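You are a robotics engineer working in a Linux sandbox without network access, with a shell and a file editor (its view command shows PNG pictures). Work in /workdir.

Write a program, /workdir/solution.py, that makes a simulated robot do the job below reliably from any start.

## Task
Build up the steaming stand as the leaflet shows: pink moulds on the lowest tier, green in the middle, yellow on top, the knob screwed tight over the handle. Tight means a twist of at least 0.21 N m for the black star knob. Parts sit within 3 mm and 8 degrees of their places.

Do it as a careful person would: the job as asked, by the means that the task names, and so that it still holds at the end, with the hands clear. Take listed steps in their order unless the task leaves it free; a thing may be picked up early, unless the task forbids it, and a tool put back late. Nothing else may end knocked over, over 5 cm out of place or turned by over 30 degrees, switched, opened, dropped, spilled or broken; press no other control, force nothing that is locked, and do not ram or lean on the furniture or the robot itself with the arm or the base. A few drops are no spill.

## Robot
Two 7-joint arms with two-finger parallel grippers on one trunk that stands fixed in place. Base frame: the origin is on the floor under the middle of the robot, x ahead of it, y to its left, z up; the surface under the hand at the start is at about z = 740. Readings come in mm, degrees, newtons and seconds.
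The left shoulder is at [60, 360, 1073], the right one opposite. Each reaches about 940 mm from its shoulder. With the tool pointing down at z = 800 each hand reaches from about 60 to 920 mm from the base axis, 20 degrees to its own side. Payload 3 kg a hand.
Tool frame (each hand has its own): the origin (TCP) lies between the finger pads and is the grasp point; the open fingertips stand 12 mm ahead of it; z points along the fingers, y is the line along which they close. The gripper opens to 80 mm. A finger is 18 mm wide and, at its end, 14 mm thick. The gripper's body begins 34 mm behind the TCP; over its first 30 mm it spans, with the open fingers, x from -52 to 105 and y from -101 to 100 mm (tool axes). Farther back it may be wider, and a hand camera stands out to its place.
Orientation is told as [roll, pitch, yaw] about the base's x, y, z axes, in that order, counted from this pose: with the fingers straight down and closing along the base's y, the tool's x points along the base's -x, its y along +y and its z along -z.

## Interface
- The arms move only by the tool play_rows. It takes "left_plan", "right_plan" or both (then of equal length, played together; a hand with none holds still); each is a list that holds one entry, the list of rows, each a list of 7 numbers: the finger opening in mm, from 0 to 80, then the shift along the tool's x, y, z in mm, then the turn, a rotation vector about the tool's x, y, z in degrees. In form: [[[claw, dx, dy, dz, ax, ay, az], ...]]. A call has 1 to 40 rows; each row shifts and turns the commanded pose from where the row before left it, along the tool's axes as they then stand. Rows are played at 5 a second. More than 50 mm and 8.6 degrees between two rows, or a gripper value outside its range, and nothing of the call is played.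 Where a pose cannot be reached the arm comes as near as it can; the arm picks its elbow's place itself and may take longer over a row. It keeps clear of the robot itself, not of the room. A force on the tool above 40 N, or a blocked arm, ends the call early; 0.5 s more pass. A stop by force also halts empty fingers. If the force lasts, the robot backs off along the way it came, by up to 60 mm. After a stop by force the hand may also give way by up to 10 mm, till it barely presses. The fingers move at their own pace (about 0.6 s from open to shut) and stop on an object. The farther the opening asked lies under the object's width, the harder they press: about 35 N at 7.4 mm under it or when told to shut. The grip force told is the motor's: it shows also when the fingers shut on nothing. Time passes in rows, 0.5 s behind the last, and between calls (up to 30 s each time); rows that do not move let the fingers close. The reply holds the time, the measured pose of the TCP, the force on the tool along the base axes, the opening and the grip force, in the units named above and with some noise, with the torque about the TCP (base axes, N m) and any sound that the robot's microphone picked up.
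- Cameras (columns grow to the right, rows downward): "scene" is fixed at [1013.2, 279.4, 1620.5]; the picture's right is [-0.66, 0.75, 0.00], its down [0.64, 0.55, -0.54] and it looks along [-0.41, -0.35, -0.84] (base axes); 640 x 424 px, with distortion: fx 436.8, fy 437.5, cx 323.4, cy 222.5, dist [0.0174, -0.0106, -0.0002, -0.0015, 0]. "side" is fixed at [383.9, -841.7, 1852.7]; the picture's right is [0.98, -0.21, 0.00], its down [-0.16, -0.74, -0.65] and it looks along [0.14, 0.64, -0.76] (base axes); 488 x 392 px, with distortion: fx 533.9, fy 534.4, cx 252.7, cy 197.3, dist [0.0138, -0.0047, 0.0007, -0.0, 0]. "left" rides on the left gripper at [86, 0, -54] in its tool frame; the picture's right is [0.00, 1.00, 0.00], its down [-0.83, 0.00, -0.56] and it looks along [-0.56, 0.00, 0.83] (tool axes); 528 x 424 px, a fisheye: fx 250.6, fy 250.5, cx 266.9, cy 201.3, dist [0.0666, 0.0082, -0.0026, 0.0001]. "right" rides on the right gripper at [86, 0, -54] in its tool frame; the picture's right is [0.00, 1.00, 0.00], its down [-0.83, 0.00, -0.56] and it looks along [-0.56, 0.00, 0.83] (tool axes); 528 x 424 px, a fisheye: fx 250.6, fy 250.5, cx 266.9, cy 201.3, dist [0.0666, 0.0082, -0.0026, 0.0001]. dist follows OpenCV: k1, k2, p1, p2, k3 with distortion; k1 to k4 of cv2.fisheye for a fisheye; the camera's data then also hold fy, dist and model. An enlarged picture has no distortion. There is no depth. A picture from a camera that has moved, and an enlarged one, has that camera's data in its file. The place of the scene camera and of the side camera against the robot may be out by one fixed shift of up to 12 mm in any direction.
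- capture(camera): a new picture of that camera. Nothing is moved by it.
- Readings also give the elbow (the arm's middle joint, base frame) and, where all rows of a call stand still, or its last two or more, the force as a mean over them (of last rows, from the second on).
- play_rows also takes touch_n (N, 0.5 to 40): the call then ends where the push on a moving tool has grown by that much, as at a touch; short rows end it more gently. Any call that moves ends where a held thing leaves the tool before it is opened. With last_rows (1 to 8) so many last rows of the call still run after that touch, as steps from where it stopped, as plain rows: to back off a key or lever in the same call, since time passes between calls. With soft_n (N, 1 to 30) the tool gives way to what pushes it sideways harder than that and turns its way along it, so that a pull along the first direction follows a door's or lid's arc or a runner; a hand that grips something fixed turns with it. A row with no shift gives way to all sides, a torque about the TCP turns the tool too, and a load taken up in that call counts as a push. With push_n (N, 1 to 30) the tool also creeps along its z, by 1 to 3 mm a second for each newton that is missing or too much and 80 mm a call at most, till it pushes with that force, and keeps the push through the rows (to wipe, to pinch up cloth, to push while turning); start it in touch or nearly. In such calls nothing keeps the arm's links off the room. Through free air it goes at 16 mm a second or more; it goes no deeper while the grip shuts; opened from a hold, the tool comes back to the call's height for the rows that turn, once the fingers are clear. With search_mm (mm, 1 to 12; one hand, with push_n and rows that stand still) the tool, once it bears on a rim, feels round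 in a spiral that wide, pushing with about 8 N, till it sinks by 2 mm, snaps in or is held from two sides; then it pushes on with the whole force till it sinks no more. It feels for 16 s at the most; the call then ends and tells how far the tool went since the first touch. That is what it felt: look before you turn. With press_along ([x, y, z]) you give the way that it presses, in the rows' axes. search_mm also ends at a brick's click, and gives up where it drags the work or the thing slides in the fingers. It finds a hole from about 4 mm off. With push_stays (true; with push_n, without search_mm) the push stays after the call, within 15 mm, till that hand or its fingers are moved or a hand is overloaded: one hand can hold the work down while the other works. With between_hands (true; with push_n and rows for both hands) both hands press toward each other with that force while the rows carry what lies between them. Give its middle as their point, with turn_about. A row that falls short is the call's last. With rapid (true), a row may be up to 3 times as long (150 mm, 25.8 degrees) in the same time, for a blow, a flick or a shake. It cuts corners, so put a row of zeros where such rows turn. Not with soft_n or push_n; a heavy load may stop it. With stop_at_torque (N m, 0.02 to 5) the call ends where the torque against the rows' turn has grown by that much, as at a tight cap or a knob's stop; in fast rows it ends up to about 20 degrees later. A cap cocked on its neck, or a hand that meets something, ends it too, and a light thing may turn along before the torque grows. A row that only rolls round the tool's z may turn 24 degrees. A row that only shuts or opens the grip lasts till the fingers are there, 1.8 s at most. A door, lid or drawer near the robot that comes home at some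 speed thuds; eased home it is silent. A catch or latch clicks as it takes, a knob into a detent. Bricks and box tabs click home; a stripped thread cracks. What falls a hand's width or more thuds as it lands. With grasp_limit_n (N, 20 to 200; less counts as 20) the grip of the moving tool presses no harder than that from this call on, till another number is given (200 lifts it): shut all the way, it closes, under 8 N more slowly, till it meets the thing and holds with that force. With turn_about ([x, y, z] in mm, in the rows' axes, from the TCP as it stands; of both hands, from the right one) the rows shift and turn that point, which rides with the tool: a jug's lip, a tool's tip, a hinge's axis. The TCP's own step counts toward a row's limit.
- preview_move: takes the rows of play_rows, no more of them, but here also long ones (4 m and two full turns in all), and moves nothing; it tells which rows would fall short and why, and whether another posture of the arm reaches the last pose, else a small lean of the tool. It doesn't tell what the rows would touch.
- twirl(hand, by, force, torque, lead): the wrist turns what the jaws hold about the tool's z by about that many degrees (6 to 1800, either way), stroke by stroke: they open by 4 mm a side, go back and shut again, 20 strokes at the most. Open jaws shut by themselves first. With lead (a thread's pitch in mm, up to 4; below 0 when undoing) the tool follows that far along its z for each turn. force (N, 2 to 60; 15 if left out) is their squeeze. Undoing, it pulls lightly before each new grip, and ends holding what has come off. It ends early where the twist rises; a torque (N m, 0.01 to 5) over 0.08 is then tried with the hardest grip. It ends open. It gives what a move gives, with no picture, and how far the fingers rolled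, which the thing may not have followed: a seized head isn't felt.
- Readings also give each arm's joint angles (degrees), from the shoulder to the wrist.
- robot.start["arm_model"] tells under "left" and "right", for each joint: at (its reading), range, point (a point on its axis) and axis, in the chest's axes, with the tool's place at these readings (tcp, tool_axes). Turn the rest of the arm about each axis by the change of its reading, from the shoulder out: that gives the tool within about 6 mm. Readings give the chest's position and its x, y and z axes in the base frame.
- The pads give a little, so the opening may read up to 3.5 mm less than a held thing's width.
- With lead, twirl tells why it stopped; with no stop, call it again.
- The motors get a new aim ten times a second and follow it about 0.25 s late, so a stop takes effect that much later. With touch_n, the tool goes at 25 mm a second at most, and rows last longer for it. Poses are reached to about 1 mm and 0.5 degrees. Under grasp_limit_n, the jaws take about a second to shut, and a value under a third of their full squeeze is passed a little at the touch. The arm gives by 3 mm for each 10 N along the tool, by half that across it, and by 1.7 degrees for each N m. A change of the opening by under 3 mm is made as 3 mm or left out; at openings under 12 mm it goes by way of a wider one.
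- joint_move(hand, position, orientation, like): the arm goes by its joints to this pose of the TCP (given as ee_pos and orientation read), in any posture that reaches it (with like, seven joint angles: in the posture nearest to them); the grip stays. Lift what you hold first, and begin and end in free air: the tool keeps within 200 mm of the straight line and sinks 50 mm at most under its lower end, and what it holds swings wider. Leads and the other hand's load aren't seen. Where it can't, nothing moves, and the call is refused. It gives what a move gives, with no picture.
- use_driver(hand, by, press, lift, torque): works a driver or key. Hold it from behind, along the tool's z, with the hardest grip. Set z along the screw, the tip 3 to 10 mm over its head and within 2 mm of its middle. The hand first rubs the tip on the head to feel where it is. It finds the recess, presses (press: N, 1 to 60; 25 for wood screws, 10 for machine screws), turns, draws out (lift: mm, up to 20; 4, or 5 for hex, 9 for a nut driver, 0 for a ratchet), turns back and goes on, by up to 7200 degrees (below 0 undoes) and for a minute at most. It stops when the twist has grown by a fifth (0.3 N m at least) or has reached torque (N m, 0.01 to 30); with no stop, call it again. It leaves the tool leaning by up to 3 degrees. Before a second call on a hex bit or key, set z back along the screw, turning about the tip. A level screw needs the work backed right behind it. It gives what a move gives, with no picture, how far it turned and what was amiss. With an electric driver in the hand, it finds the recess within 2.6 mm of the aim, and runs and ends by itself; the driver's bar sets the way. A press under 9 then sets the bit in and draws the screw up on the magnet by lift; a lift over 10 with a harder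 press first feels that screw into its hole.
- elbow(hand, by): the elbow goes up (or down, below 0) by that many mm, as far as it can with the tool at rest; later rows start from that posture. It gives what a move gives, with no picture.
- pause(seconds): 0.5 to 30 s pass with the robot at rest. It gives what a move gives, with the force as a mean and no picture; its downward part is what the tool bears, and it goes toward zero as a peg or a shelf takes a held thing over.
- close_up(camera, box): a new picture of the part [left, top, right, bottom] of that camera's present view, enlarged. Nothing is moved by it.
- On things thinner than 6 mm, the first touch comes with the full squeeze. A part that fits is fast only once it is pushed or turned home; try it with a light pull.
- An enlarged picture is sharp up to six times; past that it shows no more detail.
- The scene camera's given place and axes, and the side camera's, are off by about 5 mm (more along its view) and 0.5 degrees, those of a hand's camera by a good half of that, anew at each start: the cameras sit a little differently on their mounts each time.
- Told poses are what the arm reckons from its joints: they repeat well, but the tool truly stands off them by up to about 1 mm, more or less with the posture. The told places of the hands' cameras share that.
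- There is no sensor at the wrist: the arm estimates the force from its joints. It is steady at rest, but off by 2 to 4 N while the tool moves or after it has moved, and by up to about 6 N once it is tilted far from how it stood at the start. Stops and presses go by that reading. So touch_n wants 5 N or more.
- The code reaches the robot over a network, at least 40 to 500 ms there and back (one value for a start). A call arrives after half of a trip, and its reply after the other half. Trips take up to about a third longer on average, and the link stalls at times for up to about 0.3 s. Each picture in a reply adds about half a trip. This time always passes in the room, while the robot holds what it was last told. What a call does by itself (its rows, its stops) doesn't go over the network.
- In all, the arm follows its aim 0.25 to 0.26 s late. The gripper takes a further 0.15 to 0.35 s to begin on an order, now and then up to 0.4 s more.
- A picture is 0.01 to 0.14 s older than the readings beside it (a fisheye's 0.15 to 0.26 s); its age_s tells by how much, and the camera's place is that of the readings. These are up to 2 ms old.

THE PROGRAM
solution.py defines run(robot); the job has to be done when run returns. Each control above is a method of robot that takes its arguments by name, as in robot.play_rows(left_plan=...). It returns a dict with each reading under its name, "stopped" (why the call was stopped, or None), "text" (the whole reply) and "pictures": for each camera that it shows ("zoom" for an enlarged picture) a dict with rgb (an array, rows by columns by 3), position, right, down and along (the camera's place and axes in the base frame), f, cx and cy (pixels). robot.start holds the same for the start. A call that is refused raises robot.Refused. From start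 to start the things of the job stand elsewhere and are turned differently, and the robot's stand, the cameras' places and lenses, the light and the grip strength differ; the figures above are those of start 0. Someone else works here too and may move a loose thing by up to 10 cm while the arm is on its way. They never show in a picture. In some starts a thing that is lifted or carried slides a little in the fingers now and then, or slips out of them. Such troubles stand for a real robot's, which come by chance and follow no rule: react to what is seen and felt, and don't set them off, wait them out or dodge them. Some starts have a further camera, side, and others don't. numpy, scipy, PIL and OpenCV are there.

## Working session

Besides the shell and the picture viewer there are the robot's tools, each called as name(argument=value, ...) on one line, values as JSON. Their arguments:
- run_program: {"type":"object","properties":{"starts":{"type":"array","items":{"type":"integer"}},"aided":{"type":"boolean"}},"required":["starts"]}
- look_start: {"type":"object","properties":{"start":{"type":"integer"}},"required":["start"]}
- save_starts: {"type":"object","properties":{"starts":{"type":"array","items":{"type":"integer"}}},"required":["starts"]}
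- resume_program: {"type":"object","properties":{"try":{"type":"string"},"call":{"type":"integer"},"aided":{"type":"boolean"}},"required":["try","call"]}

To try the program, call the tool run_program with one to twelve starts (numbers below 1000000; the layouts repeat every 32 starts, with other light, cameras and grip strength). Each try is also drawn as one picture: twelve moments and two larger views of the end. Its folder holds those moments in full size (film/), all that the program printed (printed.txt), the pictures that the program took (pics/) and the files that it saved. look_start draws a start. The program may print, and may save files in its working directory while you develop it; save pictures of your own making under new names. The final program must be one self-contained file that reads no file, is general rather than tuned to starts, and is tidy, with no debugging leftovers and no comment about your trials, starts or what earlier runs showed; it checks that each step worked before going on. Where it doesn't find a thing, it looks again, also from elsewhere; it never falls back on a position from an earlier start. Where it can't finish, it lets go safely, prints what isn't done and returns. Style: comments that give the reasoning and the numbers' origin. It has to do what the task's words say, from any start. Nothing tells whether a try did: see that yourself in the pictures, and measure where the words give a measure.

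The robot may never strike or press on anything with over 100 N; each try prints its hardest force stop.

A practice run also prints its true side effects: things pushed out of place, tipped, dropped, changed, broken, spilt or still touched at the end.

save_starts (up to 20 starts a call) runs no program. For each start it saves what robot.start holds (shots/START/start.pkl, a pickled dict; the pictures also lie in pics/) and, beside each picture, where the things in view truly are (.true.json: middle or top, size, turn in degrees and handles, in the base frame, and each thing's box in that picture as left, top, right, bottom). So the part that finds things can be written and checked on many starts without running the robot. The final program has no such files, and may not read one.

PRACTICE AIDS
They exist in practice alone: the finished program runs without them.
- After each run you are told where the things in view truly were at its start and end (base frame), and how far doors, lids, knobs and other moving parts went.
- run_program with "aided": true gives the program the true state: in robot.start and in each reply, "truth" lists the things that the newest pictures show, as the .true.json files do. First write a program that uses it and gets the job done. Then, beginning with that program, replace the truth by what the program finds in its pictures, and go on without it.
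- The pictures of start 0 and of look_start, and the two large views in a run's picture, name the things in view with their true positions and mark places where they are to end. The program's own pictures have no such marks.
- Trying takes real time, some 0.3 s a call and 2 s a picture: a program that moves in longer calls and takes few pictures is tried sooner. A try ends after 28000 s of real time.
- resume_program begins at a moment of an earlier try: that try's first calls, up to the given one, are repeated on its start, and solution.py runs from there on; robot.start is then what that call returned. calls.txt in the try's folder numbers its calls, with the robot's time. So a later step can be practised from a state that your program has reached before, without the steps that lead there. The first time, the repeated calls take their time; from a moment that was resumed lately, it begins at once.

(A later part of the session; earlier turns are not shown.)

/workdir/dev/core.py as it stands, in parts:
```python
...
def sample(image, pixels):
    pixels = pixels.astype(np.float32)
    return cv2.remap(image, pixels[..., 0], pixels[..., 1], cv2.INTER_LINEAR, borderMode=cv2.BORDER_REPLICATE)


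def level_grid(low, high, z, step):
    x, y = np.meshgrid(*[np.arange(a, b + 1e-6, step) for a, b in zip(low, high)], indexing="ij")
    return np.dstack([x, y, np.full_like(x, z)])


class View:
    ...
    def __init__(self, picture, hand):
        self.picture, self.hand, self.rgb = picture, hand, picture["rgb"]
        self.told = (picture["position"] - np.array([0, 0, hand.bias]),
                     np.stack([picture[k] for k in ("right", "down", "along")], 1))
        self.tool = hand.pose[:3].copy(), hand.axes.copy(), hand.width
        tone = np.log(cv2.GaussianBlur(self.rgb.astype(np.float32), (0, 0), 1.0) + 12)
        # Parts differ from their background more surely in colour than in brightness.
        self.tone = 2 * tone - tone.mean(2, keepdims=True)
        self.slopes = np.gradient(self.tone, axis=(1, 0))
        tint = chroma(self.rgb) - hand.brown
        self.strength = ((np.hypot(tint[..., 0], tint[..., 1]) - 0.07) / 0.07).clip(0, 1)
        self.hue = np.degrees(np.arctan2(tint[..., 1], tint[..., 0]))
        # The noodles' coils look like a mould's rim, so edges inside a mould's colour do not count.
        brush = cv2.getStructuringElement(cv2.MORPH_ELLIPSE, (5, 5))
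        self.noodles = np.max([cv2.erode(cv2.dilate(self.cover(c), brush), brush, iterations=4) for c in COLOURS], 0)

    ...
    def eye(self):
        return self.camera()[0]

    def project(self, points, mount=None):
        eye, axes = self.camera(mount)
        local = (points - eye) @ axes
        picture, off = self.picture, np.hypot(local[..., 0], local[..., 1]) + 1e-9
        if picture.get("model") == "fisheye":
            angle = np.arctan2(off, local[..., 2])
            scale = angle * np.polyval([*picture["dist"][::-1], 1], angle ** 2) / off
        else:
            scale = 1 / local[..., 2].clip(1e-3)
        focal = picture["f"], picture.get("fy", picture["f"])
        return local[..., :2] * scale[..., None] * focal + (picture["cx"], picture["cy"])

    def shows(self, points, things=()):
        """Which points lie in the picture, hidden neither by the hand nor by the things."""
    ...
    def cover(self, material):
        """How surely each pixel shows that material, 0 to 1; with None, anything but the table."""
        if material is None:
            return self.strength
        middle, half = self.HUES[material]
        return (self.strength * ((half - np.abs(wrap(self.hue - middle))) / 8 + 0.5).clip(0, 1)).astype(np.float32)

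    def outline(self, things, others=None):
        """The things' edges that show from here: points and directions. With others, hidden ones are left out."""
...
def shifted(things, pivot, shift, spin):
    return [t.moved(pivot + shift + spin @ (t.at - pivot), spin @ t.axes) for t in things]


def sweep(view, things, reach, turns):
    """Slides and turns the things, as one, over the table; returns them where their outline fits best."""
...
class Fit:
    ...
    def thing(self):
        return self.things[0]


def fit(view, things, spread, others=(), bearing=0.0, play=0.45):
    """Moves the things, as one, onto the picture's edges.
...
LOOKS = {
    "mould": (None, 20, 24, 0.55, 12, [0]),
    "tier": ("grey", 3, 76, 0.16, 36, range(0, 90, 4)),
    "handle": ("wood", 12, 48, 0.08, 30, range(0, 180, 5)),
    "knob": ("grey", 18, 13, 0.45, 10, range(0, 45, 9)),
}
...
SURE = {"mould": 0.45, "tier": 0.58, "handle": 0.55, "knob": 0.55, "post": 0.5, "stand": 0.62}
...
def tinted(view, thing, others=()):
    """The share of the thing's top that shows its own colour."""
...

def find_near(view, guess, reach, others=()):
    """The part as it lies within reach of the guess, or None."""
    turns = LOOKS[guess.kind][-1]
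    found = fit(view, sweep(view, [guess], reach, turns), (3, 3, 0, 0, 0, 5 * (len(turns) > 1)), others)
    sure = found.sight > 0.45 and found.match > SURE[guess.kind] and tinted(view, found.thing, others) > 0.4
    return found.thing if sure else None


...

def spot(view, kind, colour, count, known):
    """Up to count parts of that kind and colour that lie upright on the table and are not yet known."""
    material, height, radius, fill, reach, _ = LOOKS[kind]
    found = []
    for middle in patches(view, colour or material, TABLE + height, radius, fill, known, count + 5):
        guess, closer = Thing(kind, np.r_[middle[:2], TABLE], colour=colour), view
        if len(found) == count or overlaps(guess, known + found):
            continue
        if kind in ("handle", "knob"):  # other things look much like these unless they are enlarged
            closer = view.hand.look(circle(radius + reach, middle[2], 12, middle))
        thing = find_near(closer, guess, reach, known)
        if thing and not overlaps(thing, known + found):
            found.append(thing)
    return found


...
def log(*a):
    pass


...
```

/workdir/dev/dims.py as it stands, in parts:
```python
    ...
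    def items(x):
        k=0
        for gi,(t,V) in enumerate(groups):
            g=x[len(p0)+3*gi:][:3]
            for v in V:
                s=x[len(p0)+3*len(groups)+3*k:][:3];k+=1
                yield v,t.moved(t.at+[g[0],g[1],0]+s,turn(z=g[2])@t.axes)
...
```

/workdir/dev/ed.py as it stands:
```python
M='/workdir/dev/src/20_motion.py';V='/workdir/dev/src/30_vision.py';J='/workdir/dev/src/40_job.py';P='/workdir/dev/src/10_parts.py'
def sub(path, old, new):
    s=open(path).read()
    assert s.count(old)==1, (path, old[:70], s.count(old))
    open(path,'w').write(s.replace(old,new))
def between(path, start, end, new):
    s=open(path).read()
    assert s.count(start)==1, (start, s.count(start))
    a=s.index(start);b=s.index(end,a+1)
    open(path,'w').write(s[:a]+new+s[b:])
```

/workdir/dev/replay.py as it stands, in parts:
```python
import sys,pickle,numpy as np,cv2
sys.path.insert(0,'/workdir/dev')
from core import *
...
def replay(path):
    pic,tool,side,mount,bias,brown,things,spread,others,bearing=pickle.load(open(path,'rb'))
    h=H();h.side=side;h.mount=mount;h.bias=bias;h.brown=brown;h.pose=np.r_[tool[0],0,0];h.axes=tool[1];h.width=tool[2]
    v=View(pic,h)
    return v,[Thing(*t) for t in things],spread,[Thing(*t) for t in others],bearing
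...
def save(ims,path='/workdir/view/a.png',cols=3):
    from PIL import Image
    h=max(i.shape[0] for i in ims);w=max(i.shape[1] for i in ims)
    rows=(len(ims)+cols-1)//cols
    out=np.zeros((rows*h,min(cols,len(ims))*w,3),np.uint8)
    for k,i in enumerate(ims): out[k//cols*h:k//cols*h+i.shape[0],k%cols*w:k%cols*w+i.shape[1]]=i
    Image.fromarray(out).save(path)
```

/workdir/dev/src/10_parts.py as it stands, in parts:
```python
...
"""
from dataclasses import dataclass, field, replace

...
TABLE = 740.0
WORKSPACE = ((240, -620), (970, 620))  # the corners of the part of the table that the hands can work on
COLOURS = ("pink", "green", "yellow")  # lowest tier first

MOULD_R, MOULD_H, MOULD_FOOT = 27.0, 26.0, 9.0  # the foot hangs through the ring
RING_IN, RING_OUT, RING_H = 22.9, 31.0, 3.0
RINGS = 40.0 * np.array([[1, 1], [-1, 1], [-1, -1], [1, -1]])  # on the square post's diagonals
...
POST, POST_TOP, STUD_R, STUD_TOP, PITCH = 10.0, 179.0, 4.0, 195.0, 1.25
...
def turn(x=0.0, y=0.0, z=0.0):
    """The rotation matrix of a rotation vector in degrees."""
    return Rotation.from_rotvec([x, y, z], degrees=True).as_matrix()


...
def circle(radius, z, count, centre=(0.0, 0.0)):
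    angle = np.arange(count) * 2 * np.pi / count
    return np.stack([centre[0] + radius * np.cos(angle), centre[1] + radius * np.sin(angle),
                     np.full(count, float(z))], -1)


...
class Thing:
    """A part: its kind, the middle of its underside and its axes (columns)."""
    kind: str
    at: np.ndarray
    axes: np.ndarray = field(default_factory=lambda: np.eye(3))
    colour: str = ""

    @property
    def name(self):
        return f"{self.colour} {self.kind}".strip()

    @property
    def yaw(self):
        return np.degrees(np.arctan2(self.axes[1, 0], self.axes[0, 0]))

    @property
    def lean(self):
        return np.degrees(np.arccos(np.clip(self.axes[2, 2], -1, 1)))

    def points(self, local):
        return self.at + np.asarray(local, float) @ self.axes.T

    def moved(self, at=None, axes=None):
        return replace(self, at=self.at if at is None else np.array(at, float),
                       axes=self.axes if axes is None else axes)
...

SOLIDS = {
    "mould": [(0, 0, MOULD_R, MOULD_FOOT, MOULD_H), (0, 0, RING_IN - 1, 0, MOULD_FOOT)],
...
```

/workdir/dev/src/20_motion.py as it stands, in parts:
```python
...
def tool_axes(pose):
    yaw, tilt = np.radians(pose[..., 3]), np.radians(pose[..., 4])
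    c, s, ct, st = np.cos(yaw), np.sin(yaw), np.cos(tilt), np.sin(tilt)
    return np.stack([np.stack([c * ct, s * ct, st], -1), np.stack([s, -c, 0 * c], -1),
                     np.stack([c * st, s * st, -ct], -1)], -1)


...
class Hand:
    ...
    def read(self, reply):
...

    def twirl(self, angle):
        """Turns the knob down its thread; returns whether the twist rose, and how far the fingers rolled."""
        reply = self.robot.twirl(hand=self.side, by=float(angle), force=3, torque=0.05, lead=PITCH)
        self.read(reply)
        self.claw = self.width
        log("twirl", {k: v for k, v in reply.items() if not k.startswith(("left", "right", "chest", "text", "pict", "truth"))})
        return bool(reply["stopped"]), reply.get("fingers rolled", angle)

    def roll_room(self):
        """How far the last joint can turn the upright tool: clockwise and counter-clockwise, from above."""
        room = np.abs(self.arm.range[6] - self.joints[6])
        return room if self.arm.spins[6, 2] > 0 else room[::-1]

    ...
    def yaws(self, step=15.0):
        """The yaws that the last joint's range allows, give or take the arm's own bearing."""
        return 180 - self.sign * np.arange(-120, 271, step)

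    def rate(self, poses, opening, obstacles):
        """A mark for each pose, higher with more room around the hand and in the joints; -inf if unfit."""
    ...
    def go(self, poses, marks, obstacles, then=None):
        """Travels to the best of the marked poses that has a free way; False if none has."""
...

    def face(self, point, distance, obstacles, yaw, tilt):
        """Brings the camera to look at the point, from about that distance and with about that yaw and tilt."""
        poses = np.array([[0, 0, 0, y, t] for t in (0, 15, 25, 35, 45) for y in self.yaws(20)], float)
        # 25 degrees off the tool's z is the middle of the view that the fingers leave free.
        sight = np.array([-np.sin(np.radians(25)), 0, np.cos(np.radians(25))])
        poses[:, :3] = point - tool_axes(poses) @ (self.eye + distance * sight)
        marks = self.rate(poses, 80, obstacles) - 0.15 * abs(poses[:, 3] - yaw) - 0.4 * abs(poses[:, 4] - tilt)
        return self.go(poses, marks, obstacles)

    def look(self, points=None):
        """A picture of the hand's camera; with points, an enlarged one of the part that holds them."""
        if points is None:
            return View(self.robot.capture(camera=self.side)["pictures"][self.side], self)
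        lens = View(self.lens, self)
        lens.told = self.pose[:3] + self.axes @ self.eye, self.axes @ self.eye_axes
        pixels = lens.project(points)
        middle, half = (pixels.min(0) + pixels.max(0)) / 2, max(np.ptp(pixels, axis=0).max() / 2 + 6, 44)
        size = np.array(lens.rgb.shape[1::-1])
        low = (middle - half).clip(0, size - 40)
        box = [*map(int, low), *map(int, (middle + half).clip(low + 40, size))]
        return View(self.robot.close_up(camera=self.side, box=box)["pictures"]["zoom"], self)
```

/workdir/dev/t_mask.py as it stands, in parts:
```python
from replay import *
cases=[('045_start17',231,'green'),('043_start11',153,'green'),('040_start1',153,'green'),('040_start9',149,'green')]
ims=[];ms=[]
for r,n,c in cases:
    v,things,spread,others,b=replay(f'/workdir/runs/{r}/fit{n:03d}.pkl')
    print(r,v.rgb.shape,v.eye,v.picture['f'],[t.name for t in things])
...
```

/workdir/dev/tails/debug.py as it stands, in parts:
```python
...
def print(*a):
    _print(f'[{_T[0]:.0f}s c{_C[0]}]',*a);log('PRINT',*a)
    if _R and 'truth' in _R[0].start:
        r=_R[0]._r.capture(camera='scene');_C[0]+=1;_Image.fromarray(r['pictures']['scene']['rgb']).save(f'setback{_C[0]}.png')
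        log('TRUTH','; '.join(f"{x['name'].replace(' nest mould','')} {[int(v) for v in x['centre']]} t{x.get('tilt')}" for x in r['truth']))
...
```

```bash
cd /workdir; grep -nE "NEWPLACE|PRINT|TRUTH" runs/032_start8/log.txt | head -5 | cut -c1-700; grep -nE "^fit|^view" runs/032_start8/log.txt | awk -F: '$1>380 && $1<470' | cut -c1-120 | head -20; sed -n 410,490p runs/035_start1/log.txt | grep -E "^fit|^view" | cut -c1-120 | tail -8
```

```text
238:   NEWPLACE c112 t=273 green nest mould [ 727. -254.  753.] tilt 0 nearest old 88.23
241:PRINT Setback: the green mould is no longer where it was seen.
242:TRUTH steaming stand base [723, -23, 837] t0; pink [682, 15, 775] t0; pink [685, -65, 775] t0; pink [765, -62, 775] t0; pink [762, 19, 775] t0; steaming tier [901, 100, 763] t0; green [464, 108, 753] t0; green [499, -161, 753] t0; green [727, -254, 753] t0; green [781, 115, 753] t0; steaming tier [724, -23, 837] t0; yellow [693, 202, 753] t0; yellow [868, -280, 753] t0; yellow [552, -286, 753] t0; yellow [606, 103, 753] t0; wooden lifting handle [579, -40, 747] t0
321:PRINT Setback: a green mould does not sit in its ring.
322:TRUTH steaming stand base [723, -23, 837] t0; pink [682, 15, 775] t0; pink [685, -65, 775] t0; pink [765, -62, 775] t0; pink [762, 19, 775] t0; steaming tier [901, 100, 763] t0; green [464, 108, 753] t0; green [499, -161, 753] t0; green [764, -62, 820] t2; green [781, 115, 753] t0; steaming tier [723, -23, 837] t2; yellow [693, 202, 753] t0; yellow [868, -280, 753] t0; yellow [552, -286, 753] t0; yellow [606, 103, 753] t0; wooden lifting handle [579, -40, 747] t0
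383:fit 155 right green mould 1 m 0.92 s 0.9 at [764.66 -63.83 852.53] yaw -0.18 lean 0.49 d [ 0.73  0.39 -0.97]
384:fit 156 right green mould 1 m 0.92 s 0.9 at [764.63 -63.67 852.61] yaw -0.14 lean 0.72 d [ 0.7   0.55 -0.89]
385:fit 157 right tier 1 m 0.95 s 0.58 at [724.23 -23.29 814.  ] yaw 91.45 lean 0.11 d [0.43 0.54 0.  ]
390:fit 158 right green mould 1 m 0.9 s 0.93 at [764.5  -60.98 815.87] yaw 0.21 lean 0.48 d [-0.56  0.92  0.15]
391:fit 159 right green mould 1 m 0.93 s 0.93 at [764.63 -61.42 815.68] yaw 0.04 lean 1.62 d [-0.43  0.49 -0.04]
392:fit 160 right tier 1 m 0.98 s 0.61 at [724.02 -23.23 814.  ] yaw 91.4 lean 0.04 d [-0.21  0.07 -0.  ]
398:fit 161 right tier 1 m 0.94 s 0.68 at [723.84 -22.89 814.  ] yaw 91.54 lean 1.75 d [-0.18  0.33  0.  ]
399:fit 162 right green mould 1 m 0.83 s 1.0 at [765.32 -61.72 808.  ] yaw 0.0 lean 0.0 d [ 0.42  0.09 -0.  ]
405:fit 163 right green mould 1 m 0.99 s 1.08 at [ 499.99 -161.97  739.59] yaw -0.86 lean 0.79 d [-2.48 -7.87 -1.55]
406:fit 164 right green mould 1 m 1.0 s 1.0 at [ 499.78 -162.18  739.59] yaw -1.07 lean 1.53 d [ 3.9  -4.28 -1.55]
407:fit 165 right green mould 1 m 1.0 s 0.84 at [ 499.82 -162.64  739.34] yaw -0.57 lean 2.62 d [ 3.94  2.86 -1.79]
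408:fit 166 right green mould 1 m 1.0 s 1.0 at [ 500.05 -162.82  739.25] yaw -0.11 lean 3.08 d [-2.42  6.48 -1.89]
409:fit 167 right green mould 1 m 1.0 s 1.0 at [ 500.28 -162.68  739.32] yaw 0.26 lean 2.89 d [-8.77  2.82 -1.81]
410:fit 168 right green mould 1 m 1.0 s 1.0 at [ 500.22 -162.06  739.68] yaw 0.53 lean 1.57 d [-8.83 -4.17 -1.46]
411:fit 169 right green mould 1 m 1.0 s 1.0 at [ 500.04 -162.1   739.65] yaw 0.0 lean 1.38 d [ 0.08 -0.4  -0.35]
418:fit 170 right green mould 1 m 0.9 s 0.92 at [683.56  15.26 851.6 ] yaw -99.92 lean 0.77 d [ 0.23 -0.85 -0.99]
419:fit 171 right green mould 1 m 0.9 s 0.92 at [683.29  15.26 851.43] yaw -100.15 lean 1.51 d [-0.04 -0.85 -1.16]
420:fit 172 right tier 2 m 0.96 s 0.55 at [723.75 -23.78 814.01] yaw 91.61 lean 2.3 d [-0.09 -0.89  0.01]
425:fit 173 right green mould 1 m 0.91 s 0.93 at [683.08  14.96 815.03] yaw -99.81 lean 0.42 d [ 0.2   0.18 -0.11]
426:fit 174 right green mould 1 m 0.94 s 0.93 at [682.95  14.95 814.97] yaw -99.15 lean 0.41 d [ 0.06  0.16 -0.17]
fit 174 right green mould 1 m 0.39 s 1.01 at [531.62 140.96 745.84] yaw -0.03 lean 17.16 d [-7.25 -4.3   4.7 ]
fit 175 right green mould 1 m 0.35 s 0.99 at [529.96 141.48 740.2 ] yaw -0.39 lean 18.36 d [-2.32  0.03 -0.93]
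fit 176 right green mould 1 m 0.42 s 1.0 at [526.83 132.08 747.34] yaw -2.98 lean 24.98 d [-5.46 -1.78  6.2 ]
fit 177 right green mould 1 m 0.46 s 0.91 at [542.54 129.27 741.74] yaw 0.01 lean 16.43 d [ 3.67 -0.78  0.6 ]
fit 178 right green mould 1 m 0.31 s 1.0 at [546.84 133.91 744.9 ] yaw 0.67 lean 15.59 d [1.38 0.06 3.77]
fit 179 right green mould 1 m 0.27 s 1.0 at [546.55 137.15 737.83] yaw -1.84 lean 16.44 d [ 1.1  -4.3  -3.31]
fit 180 right green mould 1 m 0.25 s 0.9 at [532.96 140.25 739.21] yaw -0.01 lean 3.09 d [-0.91 -1.16 -0.79]
fit 181 right tier 4 m 0.66 s 0.76 at [ 667.   -137.35  814.01] yaw -1.87 lean 3.45 d [0.28 0.75 0.01]
```

```bash
cd /workdir; grep -nE "NEWPLACE|PRINT" runs/032_start8/log.txt | sed -n 3,12p | cut -c1-150; awk '/NEWPLACE c219/{f=1} f&&/^view|^fit.*mould 1/{print; n++} n>8{exit}' runs/032_start8/log.txt | cut -c1-130; ls runs/032_start8/pics | grep png | awk -F_ '$1>=215 && $1<=235' | tr '\n' ' '
```

```text
321:PRINT Setback: a green mould does not sit in its ring.
353:   NEWPLACE c158 t=398 steaming tier [362. -41. 763.] tilt 0 nearest old 540.51
374:   NEWPLACE c169 t=424 green nest mould [540. 201. 753.] tilt 0 nearest old 120.1
436:PRINT Setback: a green mould does not sit in its ring.
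475:   NEWPLACE c219 t=537 green nest mould [540. 195. 753.] tilt 180 nearest old 6.0
509:PRINT Setback: a green mould does not sit in its ring.
546:   NEWPLACE c253 t=611 green nest mould [ 483. -201.  753.] tilt 0 nearest old 43.08
609:PRINT Setback: the green mould is no longer where it was seen.
640:PRINT Setback: the green mould is no longer where it was seen.
669:PRINT Setback: the green mould is no longer where it was seen.
fit 191 left green mould 1 m 1.0 s 1.0 at [779.32 116.54 740.  ] yaw -0.0 lean 0.0 d [-0.18  0.16 -0.  ]
fit 192 left green mould 1 m 0.89 s 0.92 at [681.85  15.53 852.19] yaw 10.02 lean 0.88 d [-1.15  0.17 -0.82]
fit 193 left green mould 1 m 0.87 s 0.91 at [681.81  15.21 852.44] yaw 11.36 lean 1.73 d [-1.19 -0.15 -0.57]
fit 195 left green mould 1 m 0.93 s 0.91 at [678.42  14.9  814.91] yaw 9.97 lean 0.27 d [-0.16 -0.1   0.05]
fit 196 left green mould 1 m 0.93 s 0.91 at [678.41  14.66 815.08] yaw 9.61 lean 1.04 d [-0.17 -0.35  0.22]
fit 199 left green mould 1 m 0.54 s 1.0 at [683.74  18.82 808.  ] yaw -0.0 lean 0.0 d [ 1.22 -1.44  0.  ]
fit 200 left green mould 1 m 0.79 s 1.0 at [680.94  25.02 807.62] yaw 0.09 lean 18.47 d [-1.57 -2.85 -1.52]
fit 201 left green mould 1 m 0.81 s 1.0 at [679.8   22.29 807.86] yaw 1.76 lean 13.68 d [ 3.87 -1.78 -1.27]
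fit 202 left green mould 1 m 0.72 s 0.99 at [679.71  16.5  811.08] yaw -0.13 lean 4.62 d [3.78 0.04 1.94]
217_zoom.png 219_zoom.png 227_zoom.png 230_zoom.png 234_zoom.png 235_scene.png 
```

```bash
cd /workdir; awk '/NEWPLACE c219/{f=1} f&&/^fit.*mould 1/&&/\[5[34][0-9]\.[0-9]* +(19|20)/{print; n++} n>6{exit}' runs/032_start8/log.txt | cut -c1-130; python3 - <<'EOF'
import sys; sys.path.insert(0,'/workdir/dev')
from replay import *
import glob,re
ims=[]
for l in open('/workdir/runs/032_start8/log.txt').readlines()[470:]:
    m=re.match(r'fit (\d+) \w+ green mould 1 .* at \[ *(\S+) +(\S+)',l)
    if m and abs(float(m[2])-540)<8 and abs(float(m[3])-197)<8 and len(ims)<1:
        v,*_=replay(f'/workdir/runs/032_start8/fit{int(m[1]):03d}.pkl');ims.append(v.rgb);print(l[:100])
if not ims:
    from PIL import Image
    ims.append(np.array(Image.open('/workdir/runs/032_start8/pics/219_zoom.png').convert('RGB')))
v,*_=replay('/workdir/runs/035_start1/fit175.pkl');ims.append(v.rgb)
save(ims)
EOF
```

```text
fit 236 left green mould 1 m 0.43 s 1.0 at [540.16 196.96 740.  ] yaw 0.06 lean 0.0 d [ 1.41 -0.54 -0.  ]
fit 250 left green mould 1 m 0.43 s 1.0 at [539.94 196.19 740.  ] yaw -0.0 lean 0.0 d [-1.37  0.78 -0.  ]
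fit 262 left green mould 1 m 0.42 s 1.0 at [539.86 196.47 740.  ] yaw 0.0 lean 0.0 d [1.21 0.35 0.  ]
fit 275 right green mould 1 m 0.45 s 1.0 at [546.47 194.46 740.  ] yaw -0.0 lean 0.0 d [-1.11 -0.43  0.  ]
fit 302 left green mould 1 m 0.47 s 1.0 at [541.96 195.84 740.  ] yaw -0.0 lean 0.0 d [ 0.49 -0.62  0.  ]
fit 236 left green mould 1 m 0.43 s 1.0 at [540.16 196.96 740.  ] yaw 0.06 lean 0.0 d [ 1.41 -0.54 -
```

View /workdir/view/a.png

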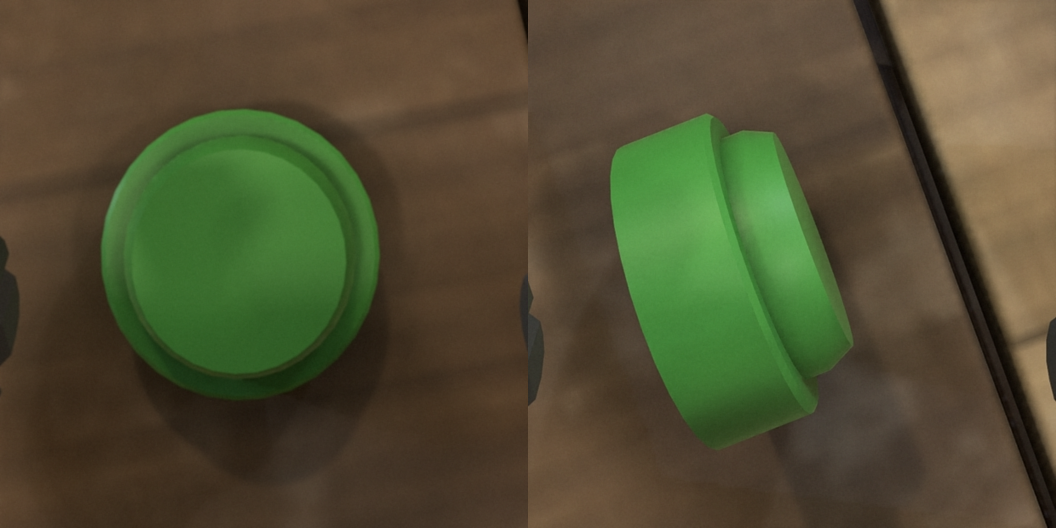

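```bash
cd /workdir/dev; cat > t_tex.py <<'EOF'
from replay import *
import glob,re
def coils(view,m,z=MOULD_H-3):
    pts=m.points(np.stack([circle(r,z,36) for r in np.arange(6,20.1,1.75)]))
    t=sample(view.tone,view.project(pts)).mean(2)
    return np.abs(np.diff(t,axis=0)).mean()
cases=[('045_start17',231),('043_start11',153),('040_start1',153),('040_start9',149)]
for r,n in cases:
    v,things,spread,others,b=replay(f'/workdir/runs/{r}/fit{n:03d}.pkl')
    f=fit(v,things,spread,others,play=1.2)
    g=fit(v,things[:1],spread,others+things[1:],play=1.2)
    h=fit(v,things[:1],spread,others,play=1.2)
    print(r,'all %.2f %.2f'%(f.match,f.sight),f.thing.at,'tier %.2f %.2f'%(g.match,g.sight),g.thing.at,'bare %.2f %.2f'%(h.match,h.sight))
    for d in ((15,0,0),(0,30,0),(40,40,0),(-60,20,0)):
        t=shifted(things,things[0].at,np.array(d,float),np.eye(3));o=shifted(others,things[0].at,np.array(d,float),np.eye(3))
        f=fit(v,t,spread,o,play=1.2);g=fit(v,t[:1],spread,o+t[1:],play=1.2);print('   off',d,'%.2f %.2f'%(f.match,g.match),end='')
    print()
for n in (236,250,262,275,302):
    v,things,*_=replay(f'/workdir/runs/032_start8/fit{n:03d}.pkl');print('upside',v.picture.get('model'),round(coils(v,things[0]),3))
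for r in ('043_start12','043_start13','045_start15','045_start19','045_start21','043_start6'):
    out=[]
    for l in open(f'/workdir/runs/{r}/log.txt'):
        m=re.match(r'fit (\d+) \w+ (\w+) mould 1 m (\S+) .* 740\. +\]',l)
        if m and float(m[3])>0.7:
            v,things,*_=replay(f'/workdir/runs/{r}/fit{int(m[1]):03d}.pkl');out.append(f'{m[2][0]}{coils(v,things[0]):.2f}')
    print(r,' '.join(out))
EOF
python3 t_tex.py
```

```text
045_start17 all 0.86 0.70 [691.34  -7.76 860.  ] tier 0.93 0.35 [691.01  -7.68 860.  ] bare 0.46 0.88
   off (15, 0, 0) 0.27 0.32   off (0, 30, 0) 0.29 0.24   off (40, 40, 0) 0.27 0.20   off (-60, 20, 0) 0.25 0.32
043_start11 all 0.93 0.69 [679.41  78.13 814.  ] tier 0.98 0.36 [679.48  78.27 814.  ] bare 0.54 0.87
   off (15, 0, 0) 0.34 0.42   off (0, 30, 0) 0.30 0.27   off (40, 40, 0) 0.36 0.23   off (-60, 20, 0) 0.28 0.25
040_start1 all 0.52 0.64 [ 666.18 -142.43  814.01] tier 0.80 0.32 [ 666.24 -138.05  814.  ] bare 0.62 0.72
   off (15, 0, 0) 0.26 0.27   off (0, 30, 0) 0.18 0.14   off (40, 40, 0) 0.17 0.17   off (-60, 20, 0) 0.19 0.33
040_start9 all 0.62 0.62 [711.95 -15.5  814.  ] tier 0.83 0.32 [711.92 -15.79 814.  ] bare 0.63 0.71
   off (15, 0, 0) 0.24 0.24   off (0, 30, 0) 0.20 0.25   off (40, 40, 0) 0.21 0.13   off (-60, 20, 0) 0.24 0.26
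upside None 0.036
upside None 0.045
upside None 0.029
upside None 0.066
upside None 0.035
043_start12 p0.41 p0.42 g0.58 g0.53 g0.50 y0.52 y0.54
043_start13 g0.53 g0.60 g0.61 y0.54 y0.47
045_start15 g0.47 y0.52 y0.42 y0.54
045_start19 g0.49 g0.54 y0.48 y0.45
045_start21 p0.39 p0.51 p0.59 g0.48 g0.64 g0.60 y0.51 y0.56
043_start6 p0.42 g0.63 g0.46 g0.62 g0.53 y0.52 y0.46 y0.54 y0.44
```

```bash
cd /workdir/dev; python3 - <<'EOF'
from ed import *
# ---- parts
sub(P,'''COLOURS = ("pink", "green", "yellow")  # lowest tier first
''','''COLOURS = ("pink", "green", "yellow")  # lowest tier first
LEAFLET = (4 * [("mould", "pink")] + [("tier", "")] + 4 * [("mould", "green")] + [("tier", "")]
           + 4 * [("mould", "yellow")] + [("handle", ""), ("knob", "")])
''')
sub(P,'''RING_IN, RING_OUT''','''WAIST = (MOULD_FOOT + MOULD_H) / 2  # the middle of its wide part
RING_IN, RING_OUT''')
sub(P,'''    def points(self, local):''','''    @property
    def waist(self):
        return self.points([0, 0, WAIST])

    @property
    def astray(self):
        """For a part that is off its place: whether it is a mould that does not stand on the table."""
        return self.kind == "mould" and (self.lean > 8 or self.at[2] > TABLE + 4)

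    def points(self, local):''')
sub(P,'from dataclasses import','from collections import Counter\nfrom dataclasses import')
# ---- motion
between(M,'    def twirl(self, angle):','    def roll_room','''    def twirl(self, angle):
        """Runs the knob along its thread, down for a positive angle; returns how far the fingers rolled."""
        # A hard grip would drag the loose stand about with every waver of the wrist.
        reply = self.robot.twirl(hand=self.side, by=float(angle), force=3, lead=float(np.copysign(PITCH, angle)))
        self.read(reply)
        self.claw = self.width
        log("twirl", self.width, {k: v for k, v in reply.items() if not k.startswith(("left", "right", "chest", "text", "pict", "truth"))})
        return abs(reply.get("fingers rolled", angle))

''')
between(M,'    def face(self, point','    def look(','''    def face(self, point, distance, obstacles, yaw, tilt, sight):
        """Brings the camera to look at the point from that distance, with about that yaw and tilt.

        sight is the angle between the tool's z and the line of sight.
        """
        poses = np.array([[0, 0, 0, y, t] for t in (0, 15, 25, 35, 45) for y in self.yaws()], float)
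        poses[:, :3] = point - tool_axes(poses) @ (self.eye + turn(y=-sight) @ (0, 0, distance))
        marks = self.rate(poses, 80, obstacles) - 0.15 * abs(poses[:, 3] - yaw) - 0.4 * abs(poses[:, 4] - tilt)
        return self.go(poses, marks, obstacles)

''')
# ---- vision
between(V,'def find_near(','def spot(','''def coiled(view, mould):
    """Whether noodles show on the mould's top: from ring to ring they differ in tone by 0.4, an underside by 0.05."""
    rings = mould.points(np.stack([circle(radius, MOULD_H - 3, 36) for radius in np.arange(6, 20, 1.75)]))
    return np.abs(np.diff(sample(view.tone, view.project(rings)).mean(2), axis=0)).mean() > 0.17


def find_near(view, guess, reach, others=()):
    """The part as it stands upright within reach of the guess, or None."""
    turns = LOOKS[guess.kind][-1]
    found = fit(view, sweep(view, [guess], reach, turns), (3, 3, 0, 0, 0, 5 * (len(turns) > 1)), others)
    sure = found.sight > 0.45 and found.match > SURE[guess.kind] and tinted(view, found.thing, others) > 0.4
    if guess.kind == "mould" and view.enlarged:
        sure = sure and coiled(view, found.thing)
    return found.thing if sure else None


def seems_seated(view, mould, others):
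    """Whether the mould lies in its ring, as far as this one picture shows it."""
    found = fit(view, [mould], (3, 3, 0, 0, 0, 0), others, play=0.6)
    # An empty ring has much the same outline; only the colour tells them apart.
    tint, off = tinted(view, found.thing, others), np.linalg.norm(found.thing.at - mould.at)
    log("seated", mould.colour, found.match, found.sight, tint, off)
    return found.sight < 0.45 or (found.match > SURE["mould"] and tint > 0.4 and off < 2.8)


''')
sub(V,'def spot(view, kind, colour, count, known):','def spot(view, kind, colour, count, known, doubtful):')
sub(V,'''        if kind in ("handle", "knob"):  # other things look much like these unless they are enlarged
''','''        # Unless they are enlarged, other things look much like the small parts, and so does a mould on its head.
        if kind in ("handle", "knob") or (doubtful and kind == "mould"):
''')
sub(V,'''        self.picture, self.hand, self.rgb = picture, hand, picture["rgb"]
''','''        self.picture, self.hand, self.rgb = picture, hand, picture["rgb"]
        self.enlarged = picture.get("model") != "fisheye"
''')
sub(V,'''        if picture.get("model") == "fisheye":
            angle = np.arctan2(off, local[..., 2])
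            scale = angle * np.polyval([*picture["dist"][::-1], 1], angle ** 2) / off
        else:
            scale = 1 / local[..., 2].clip(1e-3)
''','''        if self.enlarged:
            scale = 1 / local[..., 2].clip(1e-3)
        else:
            angle = np.arctan2(off, local[..., 2])
            scale = angle * np.polyval([*picture["dist"][::-1], 1], angle ** 2) / off
''')
s=open(V).read()
s+='''

def entry(eye, rays, at, axes, radius, bottom, top):
    """How far along each ray it enters a cylinder, for each of that cylinder's places and axes; inf for a miss."""
    off, axes = np.float32(eye - at), np.float32(axes)
    height, rise = (off * axes).sum(1, keepdims=True), axes @ rays.T + np.float32(1e-6)
    a, b = (1 - rise ** 2).clip(1e-6), off @ rays.T - height * rise
    half = np.sqrt((b * b - a * ((off ** 2).sum(1, keepdims=True) - height ** 2 - radius ** 2)).clip(0))
    ends = (bottom - height) / rise, (top - height) / rise
    enter, leave = np.maximum((-b - half) / a, np.minimum(*ends)), np.minimum((half - b) / a, np.maximum(*ends))
    return np.where(enter < leave, enter, np.inf)


def depths(eye, rays, things):
    """How far along each ray it meets one of the things."""
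    nearest = np.full(len(rays), np.inf, np.float32)
    for thing in things:
        for x, y, *size in SOLIDS[thing.kind]:
            cylinder = eye, rays, thing.points([[x, y, 0]]), thing.axes.T[2:]
            depth = entry(*cylinder, *map(float, size))[0]
            if size[0] == RING_OUT:
                depth[entry(*cylinder, RING_IN, 0, RING_H)[0] < depth + 0.01] = np.inf
            nearest = np.minimum(nearest, depth)
    return nearest


class Shapes:
    """Views of one place from several sides. Their patches of colour show a mould however it lies."""
    STEP = 1.7  # between the rays that stand for a view

    def __init__(self, views, middle, reach):
        self.views, self.middle, self.reach, self.bundles = views, middle, reach, []
        for view in views:
            across = np.linalg.svd((middle - view.eye)[None])[2][[1, 2, 0]]
            points = middle + level_grid((-reach, -reach), (reach, reach), 0, self.STEP) @ across
            seen, pixels = view.shows(points), view.project(points)
            rays = points[seen] - view.eye
            # Closing the patches fills in the shadows between the noodles.
            tints = {colour: sample(cv2.morphologyEx(view.cover(colour), cv2.MORPH_CLOSE, np.ones((5, 5))), pixels)[seen] > 0.5
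                     for colour in COLOURS}
            self.bundles.append((view.eye, np.float32(rays / np.linalg.norm(rays, axis=1, keepdims=True)), tints))

    def evidence(self, colour, known, middle, reach):
        """For each view, its rays near that place: how far each is free, and what it tells of a further mould.

        That is 1 for the colour and -1 for none; 0 where a known mould accounts for the colour.
        """
        known = [thing for thing in known if np.linalg.norm(thing.at - middle) < 300]
        for eye, rays, tints in self.bundles:
            near = ((middle - eye) ** 2).sum() - (rays @ (middle - eye)) ** 2 < reach ** 2
            rays, votes = rays[near], np.where(tints[colour][near], 1, -1).astype(np.float32)
            votes[(votes > 0) & np.isfinite(depths(eye, rays, [t for t in known if t.colour == colour]))] = 0
            yield eye, rays, depths(eye, rays, known), votes

    def fit(self, guess, shift, lean, known):
        """The mould that best covers the colour near the guess, and which share of it has that colour.

        The best few of many trial poses breed the next ones, with ever smaller changes.
        """
        bundles = list(self.evidence(guess.colour, known, guess.waist, MOULD_R + 5 + 2 * shift))

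        def covered(waists, axes, every):
            for eye, rays, free, votes in bundles:
                depth = np.minimum(*(entry(eye, rays[::every], waists - WAIST * axes, axes, *solid[2:])
                                     for solid in SOLIDS["mould"]))
                yield depth < free[::every], votes[::every]

        chance, waists, axes = np.random.default_rng(0), guess.waist[None], guess.axes.T[2:]
        for scale in np.geomspace(1, 0.03, 14):
            parents = chance.integers(len(waists), size=int(80 + 200 * scale))
            # A mould on its head has nearly the same outline.
            flips = np.where(chance.random((len(parents), 1)) < 0.15 * (lean > 30), -1, 1)
            changes = scale * chance.normal(size=(2, len(parents), 3))
            waists = np.vstack([waists, waists[parents] + shift * changes[0]])
            axes = np.vstack([axes, flips * axes[parents] + np.radians(lean) * changes[1]])
            axes /= np.linalg.norm(axes, axis=1, keepdims=True)
            best = np.argsort(-sum(hit @ votes for hit, votes in covered(waists, axes, 3 if scale > 0.2 else 1)))[:8]
            waists, axes = waists[best], axes[best]
        votes = np.concatenate([votes[hit[0]] for hit, votes in covered(waists[:1], axes[:1], 1)])
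        # Less than 8 square centimetres in all views together are no proof.
        share = (votes > 0).sum() / max((votes != 0).sum(), 800 / self.STEP ** 2)
        return lying(guess.colour, waists[0], axes[0]), share

    def seated(self, seat, known):
        """Whether a mould lies in that seat. One that is caught on the ring leans by 11 degrees or more."""
        mould, share = self.fit(seat, 4, 10, known)
        off = mould.waist - seat.waist
        log("shape", seat.colour, seat.at, "share", share, "lean", mould.lean, "off", off)
        return share > 0.75 and mould.lean < 7.5 and abs(off[2]) < 4.5 and np.hypot(*off[:2]) < 15

    def search(self, colour, known):
        """A mould of that colour that is not yet known, or None."""
        spots = np.vstack([level_grid(self.middle[:2] - self.reach, self.middle[:2] + self.reach, z, 10).reshape(-1, 3)
                           for z in np.arange(TABLE + 14, self.middle[2] + 55, 10)])
        counts = 0
        for eye, rays, _, votes in self.evidence(colour, known, self.middle, 2 * self.reach):
            off = np.float32(spots - eye)
            counts += np.sqrt(((off ** 2).sum(1, keepdims=True) - (off @ rays[votes > 0][::5].T) ** 2 < 18 ** 2).sum(1))
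        mould, share = self.fit(lying(colour, spots[counts.argmax()], (0, 0, 1)), 7, 70, known)
        log("search", colour, "share", share, "waist", mould.waist, "axis", mould.axes[:, 2], "lean", mould.lean)
        if share < 0.75:
            return None
        # Which way up it lies is told best by the noodles, in the view that has most of a face.
        sights = [(view.eye - mould.waist) @ mould.axes[:, 2] / np.linalg.norm(view.eye - mould.waist) for view in self.views]
        view, sight = max(zip(self.views, sights), key=lambda pair: abs(pair[1]))
        facing, away = (lying(colour, mould.waist, way * np.sign(sight) * mould.axes[:, 2]) for way in (1, -1))
        if not view.shows(facing.points(circle(18, MOULD_H + 3, 8)), known).all():
            return mould
        return facing if coiled(view, facing) else away
'''
open(V,'w').write(s)
sub(P,'''SOLIDS = {''','''def lying(colour, waist, axis):
    """The mould that has its waist there and its axis that way."""
    axes = np.linalg.svd(np.array([axis], float))[2][[1, 2, 0]].T
    axes[:, 2] = axis
    return Thing("mould", waist - WAIST * axes[:, 2], axes, colour)


SOLIDS = {''')
EOF
```

```text
(no output)
```

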